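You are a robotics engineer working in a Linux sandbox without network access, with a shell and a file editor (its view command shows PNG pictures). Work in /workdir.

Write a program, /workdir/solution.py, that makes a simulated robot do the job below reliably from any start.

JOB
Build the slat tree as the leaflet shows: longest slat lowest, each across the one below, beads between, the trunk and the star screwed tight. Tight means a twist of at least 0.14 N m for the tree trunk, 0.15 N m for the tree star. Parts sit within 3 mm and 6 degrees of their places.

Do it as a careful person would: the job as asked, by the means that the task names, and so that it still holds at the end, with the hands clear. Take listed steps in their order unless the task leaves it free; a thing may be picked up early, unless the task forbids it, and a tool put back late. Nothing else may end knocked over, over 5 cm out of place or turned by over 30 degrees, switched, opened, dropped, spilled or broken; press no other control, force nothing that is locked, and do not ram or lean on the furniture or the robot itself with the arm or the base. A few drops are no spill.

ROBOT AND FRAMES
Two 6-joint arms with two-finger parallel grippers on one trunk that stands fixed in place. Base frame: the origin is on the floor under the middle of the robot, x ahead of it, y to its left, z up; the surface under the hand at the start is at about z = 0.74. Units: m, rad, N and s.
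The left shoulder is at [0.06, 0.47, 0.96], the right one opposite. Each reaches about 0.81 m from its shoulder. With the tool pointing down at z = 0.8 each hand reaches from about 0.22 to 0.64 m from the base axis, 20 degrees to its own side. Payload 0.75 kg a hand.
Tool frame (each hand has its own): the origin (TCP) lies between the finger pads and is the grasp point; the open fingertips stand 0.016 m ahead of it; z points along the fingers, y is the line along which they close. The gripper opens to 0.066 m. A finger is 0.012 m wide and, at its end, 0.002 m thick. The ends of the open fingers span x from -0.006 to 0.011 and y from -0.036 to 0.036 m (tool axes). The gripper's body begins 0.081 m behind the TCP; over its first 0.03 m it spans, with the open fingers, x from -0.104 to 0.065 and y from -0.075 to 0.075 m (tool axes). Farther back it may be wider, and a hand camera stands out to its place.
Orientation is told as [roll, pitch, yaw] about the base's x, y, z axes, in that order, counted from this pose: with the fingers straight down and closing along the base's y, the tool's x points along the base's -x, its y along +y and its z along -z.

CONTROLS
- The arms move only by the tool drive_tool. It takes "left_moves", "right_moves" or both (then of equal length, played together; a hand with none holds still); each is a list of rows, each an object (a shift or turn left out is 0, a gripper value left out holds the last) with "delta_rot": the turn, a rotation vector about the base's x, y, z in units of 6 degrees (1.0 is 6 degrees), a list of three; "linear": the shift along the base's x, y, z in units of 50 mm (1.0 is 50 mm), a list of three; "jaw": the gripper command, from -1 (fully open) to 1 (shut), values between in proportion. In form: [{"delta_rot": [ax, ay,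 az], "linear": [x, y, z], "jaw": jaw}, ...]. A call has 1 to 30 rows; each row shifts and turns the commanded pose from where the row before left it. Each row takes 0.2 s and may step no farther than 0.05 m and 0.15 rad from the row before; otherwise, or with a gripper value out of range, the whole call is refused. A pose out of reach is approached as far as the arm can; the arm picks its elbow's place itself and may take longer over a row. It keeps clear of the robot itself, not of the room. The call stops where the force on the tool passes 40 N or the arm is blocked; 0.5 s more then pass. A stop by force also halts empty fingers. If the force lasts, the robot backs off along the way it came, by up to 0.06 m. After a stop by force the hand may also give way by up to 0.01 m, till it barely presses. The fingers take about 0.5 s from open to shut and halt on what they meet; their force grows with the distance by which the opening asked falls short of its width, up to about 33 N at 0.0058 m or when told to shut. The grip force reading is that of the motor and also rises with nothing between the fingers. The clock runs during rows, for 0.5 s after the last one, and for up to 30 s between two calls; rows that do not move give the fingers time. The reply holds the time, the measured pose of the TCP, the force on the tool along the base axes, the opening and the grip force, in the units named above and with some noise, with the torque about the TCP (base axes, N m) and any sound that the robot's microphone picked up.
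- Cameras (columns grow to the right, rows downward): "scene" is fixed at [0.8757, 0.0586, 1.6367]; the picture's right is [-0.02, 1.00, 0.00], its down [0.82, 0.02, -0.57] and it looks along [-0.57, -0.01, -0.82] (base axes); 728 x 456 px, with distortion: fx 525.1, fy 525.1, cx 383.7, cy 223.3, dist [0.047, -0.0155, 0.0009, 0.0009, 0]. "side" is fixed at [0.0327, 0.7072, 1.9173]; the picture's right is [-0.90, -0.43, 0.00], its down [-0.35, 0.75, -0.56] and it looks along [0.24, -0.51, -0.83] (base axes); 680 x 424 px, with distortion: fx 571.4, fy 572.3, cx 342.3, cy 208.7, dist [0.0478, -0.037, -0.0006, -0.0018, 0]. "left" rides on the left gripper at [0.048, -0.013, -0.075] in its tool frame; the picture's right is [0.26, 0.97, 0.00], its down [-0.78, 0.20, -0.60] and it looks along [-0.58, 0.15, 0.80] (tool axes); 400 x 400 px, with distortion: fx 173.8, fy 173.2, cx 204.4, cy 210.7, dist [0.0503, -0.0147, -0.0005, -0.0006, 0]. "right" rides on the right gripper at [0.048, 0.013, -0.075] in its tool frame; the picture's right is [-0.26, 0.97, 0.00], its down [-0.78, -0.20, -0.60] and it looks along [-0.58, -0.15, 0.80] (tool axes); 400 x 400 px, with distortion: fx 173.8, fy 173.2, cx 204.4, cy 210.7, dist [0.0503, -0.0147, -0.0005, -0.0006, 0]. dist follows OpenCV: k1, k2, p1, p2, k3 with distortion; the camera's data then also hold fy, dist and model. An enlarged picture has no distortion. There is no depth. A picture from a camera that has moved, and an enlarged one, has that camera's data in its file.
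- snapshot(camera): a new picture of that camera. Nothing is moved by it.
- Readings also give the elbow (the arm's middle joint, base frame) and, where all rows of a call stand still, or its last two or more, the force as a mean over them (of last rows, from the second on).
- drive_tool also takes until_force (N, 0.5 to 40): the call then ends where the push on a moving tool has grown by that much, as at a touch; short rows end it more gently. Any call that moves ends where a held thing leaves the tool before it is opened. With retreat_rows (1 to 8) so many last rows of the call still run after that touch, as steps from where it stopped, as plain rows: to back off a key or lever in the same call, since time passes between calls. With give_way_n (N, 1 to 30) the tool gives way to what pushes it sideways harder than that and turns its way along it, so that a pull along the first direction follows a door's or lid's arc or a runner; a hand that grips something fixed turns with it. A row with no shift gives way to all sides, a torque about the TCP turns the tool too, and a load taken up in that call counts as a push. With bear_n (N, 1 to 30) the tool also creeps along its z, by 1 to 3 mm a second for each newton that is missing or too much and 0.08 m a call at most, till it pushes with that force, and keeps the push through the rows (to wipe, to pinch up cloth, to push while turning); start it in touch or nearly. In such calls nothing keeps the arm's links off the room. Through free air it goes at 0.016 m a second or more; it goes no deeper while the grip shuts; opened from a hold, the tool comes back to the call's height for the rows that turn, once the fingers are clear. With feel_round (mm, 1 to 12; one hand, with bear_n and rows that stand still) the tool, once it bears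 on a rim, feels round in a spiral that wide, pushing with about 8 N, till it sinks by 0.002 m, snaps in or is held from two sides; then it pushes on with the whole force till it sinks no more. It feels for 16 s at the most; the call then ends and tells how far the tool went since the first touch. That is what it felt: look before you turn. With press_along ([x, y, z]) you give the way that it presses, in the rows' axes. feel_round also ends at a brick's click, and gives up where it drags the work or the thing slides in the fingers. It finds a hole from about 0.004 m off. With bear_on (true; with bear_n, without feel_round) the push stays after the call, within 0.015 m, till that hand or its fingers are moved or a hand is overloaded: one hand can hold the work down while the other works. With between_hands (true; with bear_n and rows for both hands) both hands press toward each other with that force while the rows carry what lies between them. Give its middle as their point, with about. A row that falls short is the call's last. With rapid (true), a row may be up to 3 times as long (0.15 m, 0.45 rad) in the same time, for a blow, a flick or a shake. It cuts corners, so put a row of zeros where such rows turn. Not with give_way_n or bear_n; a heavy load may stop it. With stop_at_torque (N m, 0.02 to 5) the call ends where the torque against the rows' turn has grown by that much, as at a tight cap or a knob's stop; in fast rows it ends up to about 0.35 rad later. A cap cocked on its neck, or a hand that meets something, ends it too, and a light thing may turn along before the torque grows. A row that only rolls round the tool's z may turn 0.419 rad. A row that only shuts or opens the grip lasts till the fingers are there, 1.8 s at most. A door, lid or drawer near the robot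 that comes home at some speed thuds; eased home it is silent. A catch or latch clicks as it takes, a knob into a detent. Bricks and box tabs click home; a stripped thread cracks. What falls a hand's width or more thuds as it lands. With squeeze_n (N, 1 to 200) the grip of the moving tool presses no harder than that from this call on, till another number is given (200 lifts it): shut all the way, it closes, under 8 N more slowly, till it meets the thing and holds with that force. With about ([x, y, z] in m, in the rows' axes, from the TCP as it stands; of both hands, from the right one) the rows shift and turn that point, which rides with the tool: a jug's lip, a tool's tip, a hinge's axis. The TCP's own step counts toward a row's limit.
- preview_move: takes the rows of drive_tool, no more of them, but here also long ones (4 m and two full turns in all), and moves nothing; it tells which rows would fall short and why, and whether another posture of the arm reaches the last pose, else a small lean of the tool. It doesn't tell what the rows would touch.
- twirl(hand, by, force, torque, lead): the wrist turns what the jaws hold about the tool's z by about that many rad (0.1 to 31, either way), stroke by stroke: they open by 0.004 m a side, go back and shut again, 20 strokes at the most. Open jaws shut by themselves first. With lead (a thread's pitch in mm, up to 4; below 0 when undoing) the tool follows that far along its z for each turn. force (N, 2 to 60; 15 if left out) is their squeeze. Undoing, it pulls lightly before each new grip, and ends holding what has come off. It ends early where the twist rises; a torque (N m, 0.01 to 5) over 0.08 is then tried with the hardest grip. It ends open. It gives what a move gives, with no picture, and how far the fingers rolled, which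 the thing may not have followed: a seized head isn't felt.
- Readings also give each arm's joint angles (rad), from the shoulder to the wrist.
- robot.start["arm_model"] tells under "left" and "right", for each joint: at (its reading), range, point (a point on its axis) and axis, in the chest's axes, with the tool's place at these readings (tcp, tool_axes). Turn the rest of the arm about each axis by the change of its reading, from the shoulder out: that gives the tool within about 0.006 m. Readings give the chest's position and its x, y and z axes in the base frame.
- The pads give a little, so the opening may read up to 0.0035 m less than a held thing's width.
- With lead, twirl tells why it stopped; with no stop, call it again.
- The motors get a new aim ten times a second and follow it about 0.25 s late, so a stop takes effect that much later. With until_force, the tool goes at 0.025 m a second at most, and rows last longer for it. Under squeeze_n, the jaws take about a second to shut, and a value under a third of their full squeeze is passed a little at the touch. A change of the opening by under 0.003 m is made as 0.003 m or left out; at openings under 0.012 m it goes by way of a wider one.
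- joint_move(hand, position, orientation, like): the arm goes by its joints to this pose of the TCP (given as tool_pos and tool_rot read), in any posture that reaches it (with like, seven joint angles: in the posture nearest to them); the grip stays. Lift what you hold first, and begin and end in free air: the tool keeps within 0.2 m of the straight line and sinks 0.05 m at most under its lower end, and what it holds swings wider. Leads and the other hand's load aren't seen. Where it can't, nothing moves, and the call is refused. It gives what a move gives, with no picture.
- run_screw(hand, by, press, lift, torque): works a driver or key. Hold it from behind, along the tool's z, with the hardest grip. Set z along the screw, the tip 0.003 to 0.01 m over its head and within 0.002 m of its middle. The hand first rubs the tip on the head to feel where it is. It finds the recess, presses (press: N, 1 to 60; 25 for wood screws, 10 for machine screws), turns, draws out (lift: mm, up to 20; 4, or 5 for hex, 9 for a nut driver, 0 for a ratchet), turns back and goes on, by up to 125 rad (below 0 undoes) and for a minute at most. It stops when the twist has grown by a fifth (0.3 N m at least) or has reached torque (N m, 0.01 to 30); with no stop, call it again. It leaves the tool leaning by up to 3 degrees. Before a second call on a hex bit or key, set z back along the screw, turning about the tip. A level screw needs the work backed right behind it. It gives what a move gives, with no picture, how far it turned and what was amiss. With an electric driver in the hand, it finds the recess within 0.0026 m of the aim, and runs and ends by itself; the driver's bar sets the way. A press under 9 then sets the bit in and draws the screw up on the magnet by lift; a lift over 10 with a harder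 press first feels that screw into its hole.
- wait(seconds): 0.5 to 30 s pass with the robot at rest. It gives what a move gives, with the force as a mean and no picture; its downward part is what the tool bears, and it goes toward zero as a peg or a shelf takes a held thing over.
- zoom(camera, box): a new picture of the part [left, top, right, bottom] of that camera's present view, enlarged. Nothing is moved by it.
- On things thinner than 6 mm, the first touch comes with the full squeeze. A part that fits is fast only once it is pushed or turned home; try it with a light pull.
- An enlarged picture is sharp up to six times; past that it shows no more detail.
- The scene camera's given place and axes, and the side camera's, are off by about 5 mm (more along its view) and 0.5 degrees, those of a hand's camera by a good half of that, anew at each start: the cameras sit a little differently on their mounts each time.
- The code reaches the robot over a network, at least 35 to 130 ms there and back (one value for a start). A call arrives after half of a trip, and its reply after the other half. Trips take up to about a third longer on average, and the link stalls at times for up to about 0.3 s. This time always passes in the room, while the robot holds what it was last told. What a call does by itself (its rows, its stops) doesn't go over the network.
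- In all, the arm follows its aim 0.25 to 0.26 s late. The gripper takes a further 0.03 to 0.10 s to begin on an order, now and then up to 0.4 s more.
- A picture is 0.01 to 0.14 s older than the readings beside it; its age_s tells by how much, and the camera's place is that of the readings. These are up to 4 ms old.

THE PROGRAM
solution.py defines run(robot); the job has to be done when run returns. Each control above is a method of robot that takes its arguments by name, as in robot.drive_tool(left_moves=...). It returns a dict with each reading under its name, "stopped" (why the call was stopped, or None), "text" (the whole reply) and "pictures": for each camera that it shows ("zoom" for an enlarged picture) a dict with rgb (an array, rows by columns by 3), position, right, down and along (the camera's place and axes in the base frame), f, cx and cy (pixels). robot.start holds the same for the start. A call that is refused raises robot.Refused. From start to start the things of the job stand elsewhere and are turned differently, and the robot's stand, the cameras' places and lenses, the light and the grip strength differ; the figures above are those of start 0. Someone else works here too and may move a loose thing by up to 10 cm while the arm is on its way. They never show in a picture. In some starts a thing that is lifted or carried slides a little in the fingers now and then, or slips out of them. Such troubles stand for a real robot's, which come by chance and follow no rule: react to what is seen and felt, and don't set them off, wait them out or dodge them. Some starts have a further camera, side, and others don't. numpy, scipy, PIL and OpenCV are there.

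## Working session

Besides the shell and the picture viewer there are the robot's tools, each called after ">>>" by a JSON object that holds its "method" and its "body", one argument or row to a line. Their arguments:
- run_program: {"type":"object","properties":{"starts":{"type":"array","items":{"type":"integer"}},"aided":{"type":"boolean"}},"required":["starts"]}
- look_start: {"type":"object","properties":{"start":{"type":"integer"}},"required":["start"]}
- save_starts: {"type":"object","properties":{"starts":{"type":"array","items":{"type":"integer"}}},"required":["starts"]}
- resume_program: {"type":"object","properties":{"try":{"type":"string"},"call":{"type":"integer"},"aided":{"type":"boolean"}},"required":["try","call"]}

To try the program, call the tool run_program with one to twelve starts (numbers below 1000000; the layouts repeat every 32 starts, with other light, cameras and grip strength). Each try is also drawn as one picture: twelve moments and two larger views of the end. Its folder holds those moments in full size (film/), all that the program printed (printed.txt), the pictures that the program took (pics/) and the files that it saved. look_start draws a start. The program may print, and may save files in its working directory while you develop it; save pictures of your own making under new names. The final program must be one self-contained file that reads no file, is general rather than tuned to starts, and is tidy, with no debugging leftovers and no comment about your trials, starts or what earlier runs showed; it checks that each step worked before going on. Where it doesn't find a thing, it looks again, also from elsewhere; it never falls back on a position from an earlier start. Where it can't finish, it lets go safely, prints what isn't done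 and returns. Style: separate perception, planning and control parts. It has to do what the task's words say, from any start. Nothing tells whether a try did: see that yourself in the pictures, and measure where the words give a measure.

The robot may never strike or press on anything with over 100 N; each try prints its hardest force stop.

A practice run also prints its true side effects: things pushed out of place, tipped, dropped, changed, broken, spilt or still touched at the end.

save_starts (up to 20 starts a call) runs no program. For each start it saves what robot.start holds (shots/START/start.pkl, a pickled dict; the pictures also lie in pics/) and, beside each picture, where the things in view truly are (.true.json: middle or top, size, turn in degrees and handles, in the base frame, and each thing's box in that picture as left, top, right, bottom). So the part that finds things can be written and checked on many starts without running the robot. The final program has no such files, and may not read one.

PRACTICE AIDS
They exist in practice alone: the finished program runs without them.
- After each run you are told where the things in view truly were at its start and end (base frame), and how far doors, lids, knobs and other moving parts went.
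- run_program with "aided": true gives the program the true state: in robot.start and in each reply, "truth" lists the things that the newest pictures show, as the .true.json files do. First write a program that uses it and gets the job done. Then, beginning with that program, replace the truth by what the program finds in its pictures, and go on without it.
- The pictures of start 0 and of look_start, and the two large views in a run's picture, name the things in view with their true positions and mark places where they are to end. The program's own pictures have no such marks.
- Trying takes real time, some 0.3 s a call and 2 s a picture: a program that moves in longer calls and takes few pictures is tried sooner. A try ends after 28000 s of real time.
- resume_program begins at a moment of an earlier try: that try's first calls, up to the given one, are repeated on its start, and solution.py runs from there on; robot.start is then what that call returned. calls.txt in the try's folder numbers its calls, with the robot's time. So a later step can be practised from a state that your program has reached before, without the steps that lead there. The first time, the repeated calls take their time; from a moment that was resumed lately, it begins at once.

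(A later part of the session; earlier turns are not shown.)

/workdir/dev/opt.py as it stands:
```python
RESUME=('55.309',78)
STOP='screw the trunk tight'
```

>>> {"method": "run_program", "body": {
  "starts": [311,312,313,314,315,316,317,318,319,320,321,322],
  "aided": false
}}

```text
start 311: the program ran to its end; ended at 1495 s after 905 calls; force stops 0; side effects: none; picture: runs/057_start311/film.png
truly, at the start (base frame, m): cast stone base middle [0.487, 0.0, 0.758], turned 148.0 degrees; tree slat middle [0.364, 0.255, 0.745], turned -90.0 degrees; barrel bead middle [0.241, 0.027, 0.747], turned 175.0 degrees; tree slat middle [0.523, 0.251, 0.745], turned -88.0 degrees; barrel bead middle [0.285, -0.05, 0.747], turned -179.0 degrees; tree slat middle [0.224, 0.231, 0.745], turned -97.0 degrees; barrel bead middle [0.28, -0.148, 0.747], turned -160.0 degrees; tree slat middle [0.48, 0.25, 0.745], turned -91.0 degrees; barrel bead middle [0.48, -0.105, 0.747], turned 148.0 degrees; tree slat middle [0.311, 0.298, 0.745], turned -98.0 degrees; barrel bead middle [0.363, -0.164, 0.747], turned 170.0 degrees; tree slat middle [0.425, 0.164, 0.745], turned -65.0 degrees; tree trunk middle [0.561, -0.131, 0.838], turned 177.0 degrees; tree star middle [0.557, -0.211, 0.781], turned -93.0 degrees; trunk holder middle [0.559, -0.171, 0.748], turned -93.0 degrees; ring quarter middle [0.381, -0.385, 0.749], turned -88.0 degrees
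truly, at the end (base frame, m): cast stone base middle [0.368, -0.063, 0.758], turned 130.0 degrees; tree slat middle [0.368, -0.063, 0.805], turned 149.0 degrees; barrel bead middle [0.367, -0.063, 0.895], turned -147.0 degrees; tree slat middle [0.368, -0.064, 0.831], turned -122.0 degrees; barrel bead middle [0.368, -0.064, 0.921], turned 150.0 degrees; tree slat middle [0.367, -0.063, 0.856], turned -32.0 degrees; barrel bead middle [0.367, -0.063, 0.869], turned -131.0 degrees; tree slat middle [0.367, -0.063, 0.882], turned 58.0 degrees; barrel bead middle [0.368, -0.063, 0.844], turned -174.0 degrees; tree slat middle [0.367, -0.064, 0.908], turned 148.0 degrees; barrel bead middle [0.368, -0.063, 0.818], turned 170.0 degrees; tree slat middle [0.367, -0.064, 0.934], turned -122.0 degrees; tree trunk middle [0.368, -0.063, 0.858], turned -169.0 degrees; tree star middle [0.368, -0.063, 0.973], turned -20.0 degrees; ring quarter middle [0.276, -0.385, 0.749], turned -92.0 degrees; ring quarter middle [0.381, -0.385, 0.749], turned -88.0 degrees
The tree is built.

start 312: the program ran to its end; ended at 1593 s after 1049 calls; force stops 0; side effects: none; picture: runs/057_start312/film.png
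truly, at the start (base frame, m): cast stone base middle [0.479, 0.035, 0.758], turned -13.0 degrees; tree slat middle [0.464, 0.31, 0.745], turned -82.0 degrees; barrel bead middle [0.504, -0.13, 0.747], turned 64.0 degrees; tree slat middle [0.629, 0.26, 0.745], turned -94.0 degrees; barrel bead middle [0.397, -0.062, 0.747], turned 47.0 degrees; tree slat middle [0.33, 0.325, 0.745], turned -83.0 degrees; barrel bead middle [0.48, -0.176, 0.747], turned -150.0 degrees; tree slat middle [0.572, 0.279, 0.745], turned -98.0 degrees; barrel bead middle [0.399, -0.138, 0.747], turned -176.0 degrees; tree slat middle [0.396, 0.259, 0.745], turned -98.0 degrees; barrel bead middle [0.383, -0.213, 0.747], turned -67.0 degrees; tree slat middle [0.521, 0.29, 0.745], turned -94.0 degrees; tree trunk middle [0.608, -0.062, 0.838], turned 174.0 degrees; tree star middle [0.599, -0.142, 0.781], turned -96.0 degrees; ring quarter middle [0.376, -0.335, 0.749], turned -92.0 degrees; trunk holder middle [0.603, -0.102, 0.748], turned -96.0 degrees
truly, at the end (base frame, m): cast stone base middle [0.333, -0.05, 0.758], turned -42.0 degrees; tree slat middle [0.333, -0.05, 0.805], turned 143.0 degrees; barrel bead middle [0.332, -0.05, 0.869], turned 79.0 degrees; tree slat middle [0.333, -0.05, 0.831], turned -126.0 degrees; barrel bead middle [0.333, -0.05, 0.921], turned 31.0 degrees; tree slat middle [0.333, -0.05, 0.857], turned 145.0 degrees; barrel bead middle [0.333, -0.05, 0.895], turned -155.0 degrees; tree slat middle [0.333, -0.05, 0.882], turned -127.0 degrees; barrel bead middle [0.333, -0.05, 0.818], turned -133.0 degrees; tree slat middle [0.333, -0.05, 0.908], turned 142.0 degrees; barrel bead middle [0.333, -0.05, 0.844], turned -76.0 degrees; tree slat middle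 [0.332, -0.05, 0.934], turned 53.0 degrees; tree trunk middle [0.333, -0.05, 0.858], turned -85.0 degrees; tree star middle [0.333, -0.05, 0.973], turned -21.0 degrees; ring quarter middle [0.376, -0.335, 0.749], turned -92.0 degrees; ring quarter middle [0.481, -0.335, 0.749], turned -88.0 degrees
To screw the trunk tight: the trunk is not where it was
To thread slat 1: the slat is not where it was
The tree is built.

start 313: the program ran to its end; ended at 1402 s after 920 calls; force stops 0; side effects: none; picture: runs/057_start313/film.png
truly, at the start (base frame, m): cast stone base middle [0.357, 0.017, 0.758], turned 178.0 degrees; tree slat middle [0.46, 0.211, 0.745], turned -95.0 degrees; barrel bead middle [0.351, -0.159, 0.747], turned 111.0 degrees; tree slat middle [0.646, 0.143, 0.745], turned -87.0 degrees; barrel bead middle [0.402, -0.108, 0.747], turned 167.0 degrees; tree slat middle [0.346, 0.182, 0.745], turned -106.0 degrees; barrel bead middle [0.365, -0.215, 0.747], turned -177.0 degrees; tree slat middle [0.582, 0.21, 0.745], turned -101.0 degrees; barrel bead middle [0.439, -0.164, 0.747], turned -153.0 degrees; tree slat middle [0.406, 0.211, 0.745], turned -89.0 degrees; barrel bead middle [0.444, -0.277, 0.747], turned -179.0 degrees; tree slat middle [0.518, 0.084, 0.745], turned -87.0 degrees; tree trunk middle [0.61, -0.041, 0.838], turned 176.0 degrees; tree star middle [0.605, -0.121, 0.781], turned -94.0 degrees; trunk holder middle [0.607, -0.081, 0.748], turned -94.0 degrees; ring quarter middle [0.376, -0.435, 0.749], turned -92.0 degrees
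truly, at the end (base frame, m): cast stone base middle [0.342, -0.049, 0.758], turned 173.0 degrees; tree slat middle [0.342, -0.049, 0.805], turned 146.0 degrees; barrel bead middle [0.342, -0.049, 0.818], turned 155.0 degrees; tree slat middle [0.342, -0.049, 0.831], turned -126.0 degrees; barrel bead middle [0.341, -0.049, 0.921], turned 168.0 degrees; tree slat middle [0.342, -0.049, 0.856], turned 144.0 degrees; barrel bead middle [0.341, -0.049, 0.869], turned -142.0 degrees; tree slat middle [0.341, -0.049, 0.882], turned -126.0 degrees; barrel bead middle [0.342, -0.049, 0.844], turned -139.0 degrees; tree slat middle [0.341, -0.049, 0.908], turned 143.0 degrees; barrel bead middle [0.341, -0.049, 0.895], turned -147.0 degrees; tree slat middle [0.341, -0.049, 0.934], turned -125.0 degrees; tree trunk middle [0.342, -0.049, 0.858], turned -153.0 degrees; tree star middle [0.342, -0.049, 0.973], turned -18.0 degrees; ring quarter middle [0.376, -0.435, 0.749], turned -92.0 degrees
The tree is built.

start 314: the program ran to its end; ended at 1513 s after 961 calls; force stops 0; side effects: none; picture: runs/057_start314/film.png
truly, at the start (base frame, m): cast stone base middle [0.373, 0.022, 0.758], turned 112.0 degrees; tree slat middle [0.476, 0.195, 0.745], turned -92.0 degrees; barrel bead middle [0.495, -0.087, 0.747], turned 174.0 degrees; tree slat middle [0.643, 0.182, 0.745], turned -91.0 degrees; barrel bead middle [0.523, -0.209, 0.747], turned -178.0 degrees; tree slat middle [0.347, 0.213, 0.745], turned -95.0 degrees; barrel bead middle [0.454, -0.164, 0.747], turned 170.0 degrees; tree slat middle [0.573, 0.236, 0.745], turned -86.0 degrees; barrel bead middle [0.455, -0.268, 0.747], turned 176.0 degrees; tree slat middle [0.419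, 0.152, 0.745], turned -109.0 degrees; barrel bead middle [0.413, -0.246, 0.747], turned 172.0 degrees; tree slat middle [0.568, 0.099, 0.745], turned -111.0 degrees; tree trunk middle [0.578, -0.035, 0.838], turned -168.0 degrees; tree star middle [0.595, -0.113, 0.781], turned -78.0 degrees
truly, at the end (base frame, m): cast stone base middle [0.359, -0.058, 0.758], turned 90.0 degrees; tree slat middle [0.359, -0.058, 0.805], turned -124.0 degrees; barrel bead middle [0.359, -0.058, 0.844], turned 139.0 degrees; tree slat middle [0.359, -0.058, 0.831], turned -34.0 degrees; barrel bead middle [0.359, -0.058, 0.895], turned -157.0 degrees; tree slat middle [0.359, -0.058, 0.856], turned 56.0 degrees; barrel bead middle [0.359, -0.058, 0.818], turned 177.0 degrees; tree slat middle [0.359, -0.058, 0.882], turned -35.0 degrees; barrel bead middle [0.359, -0.058, 0.921], turned -163.0 degrees; tree slat middle [0.359, -0.058, 0.908], turned -126.0 degrees; barrel bead middle [0.359, -0.058, 0.869], turned -167.0 degrees; tree slat middle [0.359, -0.058, 0.934], turned -34.0 degrees; tree trunk middle [0.359, -0.058, 0.858], turned -120.0 degrees; tree star middle [0.359, -0.058, 0.973], turned -19.0 degrees; ring quarter middle [0.376, -0.435, 0.749], turned -92.0 degrees
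To thread bead 1: the bead is not where it was
The tree is built.

start 315: the program ran to its end; ended at 1526 s after 953 calls; force stops 0; side effects: none; picture: runs/057_start315/film.png
truly, at the start (base frame, m): cast stone base middle [0.352, 0.049, 0.758], turned -179.0 degrees; tree slat middle [0.473, 0.31, 0.745], turned -95.0 degrees; barrel bead middle [0.412, -0.059, 0.747], turned 123.0 degrees; tree slat middle [0.639, 0.216, 0.745], turned -96.0 degrees; barrel bead middle [0.482, 0.03, 0.747], turned -177.0 degrees; tree slat middle [0.366, 0.337, 0.745], turned -90.0 degrees; barrel bead middle [0.342, -0.086, 0.747], turned -152.0 degrees; tree slat middle [0.536, 0.168, 0.745], turned -98.0 degrees; barrel bead middle [0.474, -0.1, 0.747], turned 116.0 degrees; tree slat middle [0.412, 0.254, 0.745], turned -93.0 degrees; barrel bead middle [0.46, -0.208, 0.747], turned -178.0 degrees; tree slat middle [0.549, 0.335, 0.745], turned -80.0 degrees; tree trunk middle [0.618, -0.068, 0.838], turned 151.0 degrees; tree star middle [0.579, -0.138, 0.781], turned -119.0 degrees; ring quarter middle [0.376, -0.335, 0.749], turned -92.0 degrees; trunk holder middle [0.599, -0.103, 0.748], turned -119.0 degrees
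truly, at the end (base frame, m): cast stone base middle [0.34, -0.054, 0.758], turned 176.0 degrees; tree slat middle [0.339, -0.054, 0.805], turned 144.0 degrees; barrel bead middle [0.339, -0.054, 0.895], turned 107.0 degrees; tree slat middle [0.339, -0.053, 0.831], turned -126.0 degrees; barrel bead middle [0.34, -0.053, 0.844], turned 172.0 degrees; tree slat middle [0.34, -0.053, 0.856], turned 143.0 degrees; barrel bead middle [0.34, -0.054, 0.921], turned 107.0 degrees; tree slat middle [0.339, -0.053, 0.882], turned -126.0 degrees; barrel bead middle [0.339, -0.054, 0.818], turned 112.0 degrees; tree slat middle [0.34, -0.053, 0.908], turned 143.0 degrees; barrel bead middle [0.339, -0.054, 0.869], turned -145.0 degrees; tree slat middle [0.34, -0.054, 0.934], turned -126.0 degrees; tree trunk middle [0.34, -0.054, 0.858], turned 145.0 degrees; tree star middle [0.34, -0.054, 0.973], turned -18.0 degrees; ring quarter middle [0.376, -0.335, 0.749], turned -92.0 degrees; ring quarter middle [0.481, -0.335, 0.749], turned -88.0 degrees
The tree is built.

start 316: the program ran to its end; ended at 1357 s after 862 calls; force stops 0; side effects: none; picture: runs/057_start316/film.png
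truly, at the start (base frame, m): cast stone base middle [0.399, -0.025, 0.758], turned -31.0 degrees; tree slat middle [0.412, 0.169, 0.745], turned -86.0 degrees; barrel bead middle [0.435, -0.173, 0.747], turned 180.0 degrees; tree slat middle [0.582, 0.07, 0.745], turned -90.0 degrees; barrel bead middle [0.305, -0.187, 0.747], turned 179.0 degrees; tree slat middle [0.282, 0.046, 0.745], turned -95.0 degrees; barrel bead middle [0.347, -0.23, 0.747], turned 148.0 degrees; tree slat middle [0.528, 0.121, 0.745], turned -101.0 degrees; barrel bead middle [0.425, -0.308, 0.747], turned -168.0 degrees; tree slat middle [0.36, 0.167, 0.745], turned -85.0 degrees; barrel bead middle [0.287, -0.334, 0.747], turned -19.0 degrees; tree slat middle [0.475, 0.143, 0.745], turned -96.0 degrees; tree trunk middle [0.495, -0.207, 0.838], turned 178.0 degrees; tree star middle [0.491, -0.287, 0.781], turned -92.0 degrees; trunk holder middle [0.493, -0.247, 0.748], turned -92.0 degrees; ring quarter middle [0.431, -0.485, 0.749], turned -88.0 degrees
truly, at the end (base frame, m): cast stone base middle [0.35, -0.05, 0.758], turned -18.0 degrees; tree slat middle [0.35, -0.051, 0.805], turned 144.0 degrees; barrel bead middle [0.35, -0.05, 0.844], turned -175.0 degrees; tree slat middle [0.35, -0.05, 0.831], turned -124.0 degrees; barrel bead middle [0.35, -0.05, 0.818], turned -178.0 degrees; tree slat middle [0.35, -0.05, 0.857], turned -36.0 degrees; barrel bead middle [0.35, -0.051, 0.869], turned 168.0 degrees; tree slat middle [0.35, -0.051, 0.882], turned -125.0 degrees; barrel bead middle [0.35, -0.051, 0.895], turned -108.0 degrees; tree slat middle [0.35, -0.05, 0.908], turned 143.0 degrees; barrel bead middle [0.35, -0.05, 0.921], turned -83.0 degrees; tree slat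 middle [0.349, -0.05, 0.934], turned -125.0 degrees; tree trunk middle [0.35, -0.05, 0.858], turned -21.0 degrees; tree star middle [0.35, -0.05, 0.973], turned -6.0 degrees; ring quarter middle [0.326, -0.485, 0.749], turned -92.0 degrees; trunk holder middle [0.492, -0.247, 0.748], turned -93.0 degrees
The tree is built.

start 317: the program ran to its end; ended at 1429 s after 935 calls; force stops 0; side effects: none; picture: runs/057_start317/film.png
truly, at the start (base frame, m): cast stone base middle [0.438, 0.048, 0.758], turned 113.0 degrees; tree slat middle [0.405, 0.229, 0.745], turned -92.0 degrees; barrel bead middle [0.461, -0.084, 0.747], turned -48.0 degrees; tree slat middle [0.589, 0.28, 0.745], turned -90.0 degrees; barrel bead middle [0.313, -0.107, 0.747], turned -179.0 degrees; tree slat middle [0.295, 0.158, 0.745], turned -109.0 degrees; barrel bead middle [0.354, -0.125, 0.747], turned 164.0 degrees; tree slat middle [0.597, 0.12, 0.745], turned -90.0 degrees; barrel bead middle [0.363, -0.205, 0.747], turned -179.0 degrees; tree slat middle [0.359, 0.281, 0.745], turned -93.0 degrees; barrel bead middle [0.283, -0.153, 0.747], turned 83.0 degrees; tree slat middle [0.473, 0.316, 0.745], turned -52.0 degrees; tree trunk middle [0.539, -0.088, 0.838], turned -157.0 degrees; tree star middle [0.57, -0.162, 0.781], turned -67.0 degrees; trunk holder middle [0.555, -0.125, 0.748], turned -67.0 degrees; ring quarter middle [0.326, -0.385, 0.749], turned -92.0 degrees
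truly, at the end (base frame, m): cast stone base middle [0.32, -0.031, 0.758], turned 84.0 degrees; tree slat middle [0.32, -0.031, 0.805], turned -142.0 degrees; barrel bead middle [0.32, -0.031, 0.844], turned -17.0 degrees; tree slat middle [0.32, -0.03, 0.831], turned -51.0 degrees; barrel bead middle [0.32, -0.031, 0.921], turned 149.0 degrees; tree slat middle [0.32, -0.031, 0.856], turned -141.0 degrees; barrel bead middle [0.32, -0.03, 0.818], turned -177.0 degrees; tree slat middle [0.32, -0.031, 0.882], turned -51.0 degrees; barrel bead middle [0.32, -0.031, 0.869], turned 165.0 degrees; tree slat middle [0.32, -0.031, 0.908], turned 39.0 degrees; barrel bead middle [0.32, -0.03, 0.895], turned -36.0 degrees; tree slat middle [0.32, -0.031, 0.934], turned 128.0 degrees; tree trunk middle [0.32, -0.031, 0.858], turned -145.0 degrees; tree star middle [0.32, -0.031, 0.973], turned 127.0 degrees; ring quarter middle [0.326, -0.385, 0.749], turned -92.0 degrees; ring quarter middle [0.431, -0.385, 0.749], turned -88.0 degrees
To thread bead 2: the bead is not where it was
The tree is built.

start 318: the program ran to its end; ended at 1405 s after 898 calls; force stops 0; side effects: none; picture: runs/057_start318/film.png
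truly, at the start (base frame, m): cast stone base middle [0.373, -0.107, 0.758], turned 61.0 degrees; tree slat middle [0.359, 0.145, 0.745], turned -87.0 degrees; barrel bead middle [0.231, -0.136, 0.747], turned 36.0 degrees; tree slat middle [0.546, 0.086, 0.745], turned -82.0 degrees; barrel bead middle [0.474, -0.138, 0.747], turned -162.0 degrees; tree slat middle [0.242, 0.152, 0.745], turned 112.0 degrees; barrel bead middle [0.272, -0.148, 0.747], turned 180.0 degrees; tree slat middle [0.471, 0.189, 0.745], turned -95.0 degrees; barrel bead middle [0.36, -0.217, 0.747], turned -159.0 degrees; tree slat middle [0.308, 0.188, 0.745], turned -90.0 degrees; barrel bead middle [0.296, -0.356, 0.747], turned -178.0 degrees; tree slat middle [0.405, 0.177, 0.745], turned -91.0 degrees; tree trunk middle [0.483, -0.267, 0.838], turned 178.0 degrees; tree star middle [0.48, -0.347, 0.781], turned -92.0 degrees; trunk holder middle [0.482, -0.307, 0.748], turned -92.0 degrees; ring quarter middle [0.486, -0.486, 0.749], turned -87.0 degrees
truly, at the end (base frame, m): cast stone base middle [0.343, -0.039, 0.758], turned 66.0 degrees; tree slat middle [0.343, -0.039, 0.805], turned 136.0 degrees; barrel bead middle [0.343, -0.039, 0.844], turned 60.0 degrees; tree slat middle [0.343, -0.039, 0.831], turned -133.0 degrees; barrel bead middle [0.343, -0.039, 0.869], turned -154.0 degrees; tree slat middle [0.343, -0.039, 0.857], turned 136.0 degrees; barrel bead middle [0.343, -0.039, 0.818], turned -146.0 degrees; tree slat middle [0.343, -0.039, 0.882], turned -133.0 degrees; barrel bead middle [0.343, -0.039, 0.895], turned -169.0 degrees; tree slat middle [0.343, -0.039, 0.908], turned 137.0 degrees; barrel bead middle [0.343, -0.039, 0.921], turned 113.0 degrees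; tree slat middle [0.343, -0.039, 0.934], turned -131.0 degrees; tree trunk middle [0.343, -0.039, 0.858], turned -9.0 degrees; tree star middle [0.343, -0.039, 0.973], turned -19.0 degrees; ring quarter middle [0.381, -0.485, 0.749], turned -88.0 degrees; ring quarter middle [0.276, -0.485, 0.749], turned -92.0 degrees
To thread bead 2: the bead is not where it was
The tree is built.

start 319: the program ran to its end; ended at 1822 s after 1140 calls; force stops 0; side effects: none; picture: runs/057_start319/film.png
truly, at the start (base frame, m): cast stone base middle [0.565, 0.026, 0.758], turned -152.0 degrees; tree slat middle [0.519, 0.272, 0.745], turned -84.0 degrees; barrel bead middle [0.41, 0.034, 0.747], turned 159.0 degrees; tree slat middle [0.696, 0.228, 0.745], turned -76.0 degrees; barrel bead middle [0.533, -0.142, 0.747], turned 177.0 degrees; tree slat middle [0.383, 0.23, 0.745], turned -87.0 degrees; barrel bead middle [0.507, -0.092, 0.747], turned -171.0 degrees; tree slat middle [0.621, 0.273, 0.745], turned -92.0 degrees; barrel bead middle [0.517, -0.231, 0.747], turned -146.0 degrees; tree slat middle [0.459, 0.247, 0.745], turned -92.0 degrees; barrel bead middle [0.474, -0.24, 0.747], turned 178.0 degrees; tree slat middle [0.575, 0.282, 0.745], turned -94.0 degrees; tree trunk middle [0.642, -0.115, 0.838], turned 179.0 degrees; tree star middle [0.641, -0.195, 0.781], turned -91.0 degrees; flower figure middle [0.57, -0.764, 0.773], turned -90.0 degrees; figure block middle [0.57, -0.832, 0.748], turned -90.0 degrees
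truly, at the end (base frame, m): cast stone base middle [0.408, -0.086, 0.758], turned 169.0 degrees; tree slat middle [0.408, -0.086, 0.805], turned -132.0 degrees; barrel bead middle [0.408, -0.086, 0.818], turned 132.0 degrees; tree slat middle [0.408, -0.086, 0.831], turned -43.0 degrees; barrel bead middle [0.408, -0.086, 0.844], turned 144.0 degrees; tree slat middle [0.408, -0.086, 0.857], turned 49.0 degrees; barrel bead middle [0.408, -0.086, 0.921], turned 160.0 degrees; tree slat middle [0.408, -0.086, 0.882], turned -44.0 degrees; barrel bead middle [0.408, -0.086, 0.895], turned -158.0 degrees; tree slat middle [0.408, -0.086, 0.908], turned 47.0 degrees; barrel bead middle [0.408, -0.086, 0.869], turned -153.0 degrees; tree slat middle [0.408, -0.086, 0.934], turned -44.0 degrees; tree trunk middle [0.408, -0.086, 0.858], turned 146.0 degrees; tree star middle [0.408, -0.086, 0.973], turned -60.0 degrees; ring quarter middle [0.426, -0.385, 0.749], turned -92.0 degrees; ring quarter middle [0.531, -0.386, 0.749], turned -88.0 degrees
To set the base within reach: the base slipped out of the left hand
To screw the trunk tight: the trunk is not tight yet
The tree is built.

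start 320: the program ran to its end; ended at 1501 s after 951 calls; force stops 0; side effects: none; picture: runs/057_start320/film.png
truly, at the start (base frame, m): cast stone base middle [0.321, 0.051, 0.758], turned -18.0 degrees; tree slat middle [0.409, 0.259, 0.745], turned -92.0 degrees; barrel bead middle [0.447, 0.05, 0.747], turned 112.0 degrees; tree slat middle [0.595, 0.255, 0.745], turned -97.0 degrees; barrel bead middle [0.337, -0.078, 0.747], turned 45.0 degrees; tree slat middle [0.293, 0.213, 0.745], turned -88.0 degrees; barrel bead middle [0.305, -0.151, 0.747], turned 150.0 degrees; tree slat middle [0.53, 0.166, 0.745], turned -81.0 degrees; barrel bead middle [0.438, -0.247, 0.747], turned -175.0 degrees; tree slat middle [0.357, 0.183, 0.745], turned -94.0 degrees; barrel bead middle [0.396, -0.268, 0.747], turned -148.0 degrees; tree slat middle [0.469, 0.27, 0.745], turned -71.0 degrees; tree trunk middle [0.514, -0.091, 0.838], turned 170.0 degrees; tree star middle [0.5, -0.17, 0.781], turned -100.0 degrees; trunk holder middle [0.507, -0.131, 0.748], turned -100.0 degrees; leaflet middle [0.733, 0.051, 0.873], turned -89.0 degrees
truly, at the end (base frame, m): cast stone base middle [0.338, -0.038, 0.758], turned -23.0 degrees; tree slat middle [0.338, -0.038, 0.805], turned 142.0 degrees; barrel bead middle [0.338, -0.038, 0.844], turned 111.0 degrees; tree slat middle [0.338, -0.038, 0.831], turned -126.0 degrees; barrel bead middle [0.338, -0.038, 0.921], turned 57.0 degrees; tree slat middle [0.338, -0.037, 0.857], turned 143.0 degrees; barrel bead middle [0.339, -0.038, 0.818], turned 166.0 degrees; tree slat middle [0.338, -0.038, 0.882], turned -127.0 degrees; barrel bead middle [0.338, -0.037, 0.869], turned -159.0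 degrees; tree slat middle [0.338, -0.038, 0.908], turned 143.0 degrees; barrel bead middle [0.338, -0.038, 0.895], turned -139.0 degrees; tree slat middle [0.338, -0.037, 0.934], turned 53.0 degrees; tree trunk middle [0.338, -0.038, 0.858], turned -173.0 degrees; tree star middle [0.338, -0.038, 0.973], turned -16.0 degrees; ring quarter middle [0.326, -0.385, 0.749], turned -92.0 degrees; ring quarter middle [0.431, -0.385, 0.749], turned -88.0 degrees
The tree is built.

start 321: the program ran to its end; ended at 1419 s after 928 calls; force stops 0; side effects: none; picture: runs/057_start321/film.png
truly, at the start (base frame, m): cast stone base middle [0.48, -0.001, 0.758], turned -13.0 degrees; tree slat middle [0.366, 0.242, 0.745], turned -88.0 degrees; barrel bead middle [0.322, -0.067, 0.747], turned -98.0 degrees; tree slat middle [0.535, 0.252, 0.745], turned -98.0 degrees; barrel bead middle [0.389, -0.077, 0.747], turned 170.0 degrees; tree slat middle [0.258, 0.13, 0.745], turned -90.0 degrees; barrel bead middle [0.428, -0.242, 0.747], turned -169.0 degrees; tree slat middle [0.466, 0.242, 0.745], turned -88.0 degrees; barrel bead middle [0.332, -0.129, 0.747], turned -171.0 degrees; tree slat middle [0.289, 0.291, 0.745], turned -61.0 degrees; barrel bead middle [0.353, -0.201, 0.747], turned -115.0 degrees; tree slat middle [0.413, 0.223, 0.745], turned -98.0 degrees; tree trunk middle [0.501, -0.162, 0.838], turned -175.0 degrees; tree star middle [0.507, -0.241, 0.781], turned -85.0 degrees; trunk holder middle [0.504, -0.201, 0.748], turned -85.0 degrees; leaflet middle [0.675, -0.004, 0.873], turned -90.0 degrees
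truly, at the end (base frame, m): cast stone base middle [0.319, -0.039, 0.758], turned -42.0 degrees; tree slat middle [0.319, -0.039, 0.805], turned 133.0 degrees; barrel bead middle [0.319, -0.039, 0.895], turned -113.0 degrees; tree slat middle [0.32, -0.039, 0.831], turned -135.0 degrees; barrel bead middle [0.32, -0.039, 0.921], turned 129.0 degrees; tree slat middle [0.32, -0.039, 0.857], turned 133.0 degrees; barrel bead middle [0.319, -0.039, 0.869], turned -163.0 degrees; tree slat middle [0.319, -0.039, 0.882], turned 42.0 degrees; barrel bead middle [0.319, -0.039, 0.844], turned -176.0 degrees; tree slat middle [0.319, -0.038, 0.908], turned 132.0 degrees; barrel bead middle [0.32, -0.039, 0.818], turned -132.0 degrees; tree slat middle [0.319, -0.038, 0.934], turned 43.0 degrees; tree trunk middle [0.319, -0.039, 0.858], turned -152.0 degrees; tree star middle [0.319, -0.039, 0.973], turned -28.0 degrees; ring quarter middle [0.276, -0.385, 0.749], turned -92.0 degrees; ring quarter middle [0.381, -0.385, 0.749], turned -88.0 degrees
To thread bead 1: the bead slipped out of the right hand
The tree is built.

start 322: the program ran to its end; ended at 1237 s after 799 calls; force stops 0; side effects: none; picture: runs/057_start322/film.png
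truly, at the start (base frame, m): cast stone base middle [0.414, -0.03, 0.758], turned -77.0 degrees; tree slat middle [0.31, 0.209, 0.745], turned -91.0 degrees; barrel bead middle [0.222, -0.105, 0.747], turned 161.0 degrees; tree slat middle [0.51, 0.198, 0.745], turned -87.0 degrees; barrel bead middle [0.274, -0.142, 0.747], turned -155.0 degrees; tree slat middle [0.19, 0.157, 0.745], turned -92.0 degrees; barrel bead middle [0.373, -0.269, 0.747], turned 34.0 degrees; tree slat middle [0.421, 0.24, 0.745], turned -96.0 degrees; barrel bead middle [0.33, -0.148, 0.747], turned -151.0 degrees; tree slat middle [0.238, 0.198, 0.745], turned -85.0 degrees; barrel bead middle [0.242, -0.227, 0.747], turned -97.0 degrees; tree slat middle [0.398, 0.106, 0.745], turned -120.0 degrees; tree trunk middle [0.446, -0.194, 0.838], turned -159.0 degrees; tree star middle [0.474, -0.269, 0.781], turned -69.0 degrees; trunk holder middle [0.46, -0.231, 0.748], turned -69.0 degrees; ring quarter middle [0.436, -0.435, 0.749], turned -87.0 degrees
truly, at the end (base frame, m): cast stone base middle [0.338, -0.037, 0.758], turned -62.0 degrees; tree slat middle [0.339, -0.038, 0.805], turned 143.0 degrees; barrel bead middle [0.163, -0.116, 0.747], turned 164.0 degrees; tree slat middle [0.339, -0.037, 0.83], turned -127.0 degrees; tree slat middle [0.339, -0.038, 0.856], turned 142.0 degrees; barrel bead middle [0.339, -0.038, 0.895], turned 76.0 degrees; tree slat middle [0.339, -0.038, 0.882], turned 53.0 degrees; tree slat middle [0.339, -0.038, 0.908], turned 142.0 degrees; tree slat middle [0.398, 0.106, 0.745], turned -120.0 degrees; tree trunk middle [0.338, -0.037, 0.858], turned 7.0 degrees; tree star middle [0.474, -0.269, 0.781], turned -69.0 degrees; ring quarter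 middle [0.331, -0.435, 0.749], turned -88.0 degrees; ring quarter middle [0.436, -0.435, 0.749], turned -87.0 degrees; ring quarter middle [0.226, -0.435, 0.749], turned -92.0 degrees; ring quarter middle [0.438, -0.632, 0.749], turned -67.0 degrees; trunk holder middle [0.46, -0.232, 0.748], turned -69.0 degrees
To set the base within reach: the bead is not where it was
To thread slat 3: the slat was out of reach
To thread bead 5: the bead was out of reach
To thread bead 5: the bead was out of reach
To thread bead 5: the bead was out of reach
To thread bead 5: the bead was out of reach
To thread bead 5: the bead was out of reach
To thread bead 5: the bead was out of reach
To thread bead 5: the bead was out of reach
Not done: thread bead 5; thread slat 6; set slat 6 across; check the slats; put the star on; screw the star tight; check the tree
```

```bash
cd /workdir; ls runs/057_start322 runs/057_start322/film; ls runs/057_start322/pics | wc -l; cat runs/057_start322/printed.txt; cmp solution.py dev/solution_057.py && echo same; for d in runs/057_start3*; do [ $d != runs/057_start322 ] && [ $d != runs/057_start319 ] && [ $d != runs/057_start312 ] && rm -rf $d/pics; done; df -h . | tail -1
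```

```text
runs/057_start322:
calls.txt
film
film.png
pics
printed.txt
solution.py

runs/057_start322/film:
00_0s.png
01_58s.png
02_95s.png
03_158s.png
04_256s.png
05_404s.png
06_559s.png
07_770s.png
08_955s.png
09_1180s.png
10_1204s.png
11_1237s.png
668
To set the base within reach: the bead is not where it was
To thread slat 3: the slat was out of reach
To thread bead 5: the bead was out of reach
To thread bead 5: the bead was out of reach
To thread bead 5: the bead was out of reach
To thread bead 5: the bead was out of reach
To thread bead 5: the bead was out of reach
To thread bead 5: the bead was out of reach
To thread bead 5: the bead was out of reach
Not done: thread bead 5; thread slat 6; set slat 6 across; check the slats; put the star on; screw the star tight; check the tree
same
/dev/vda        252G   38G   45G  46% /
```

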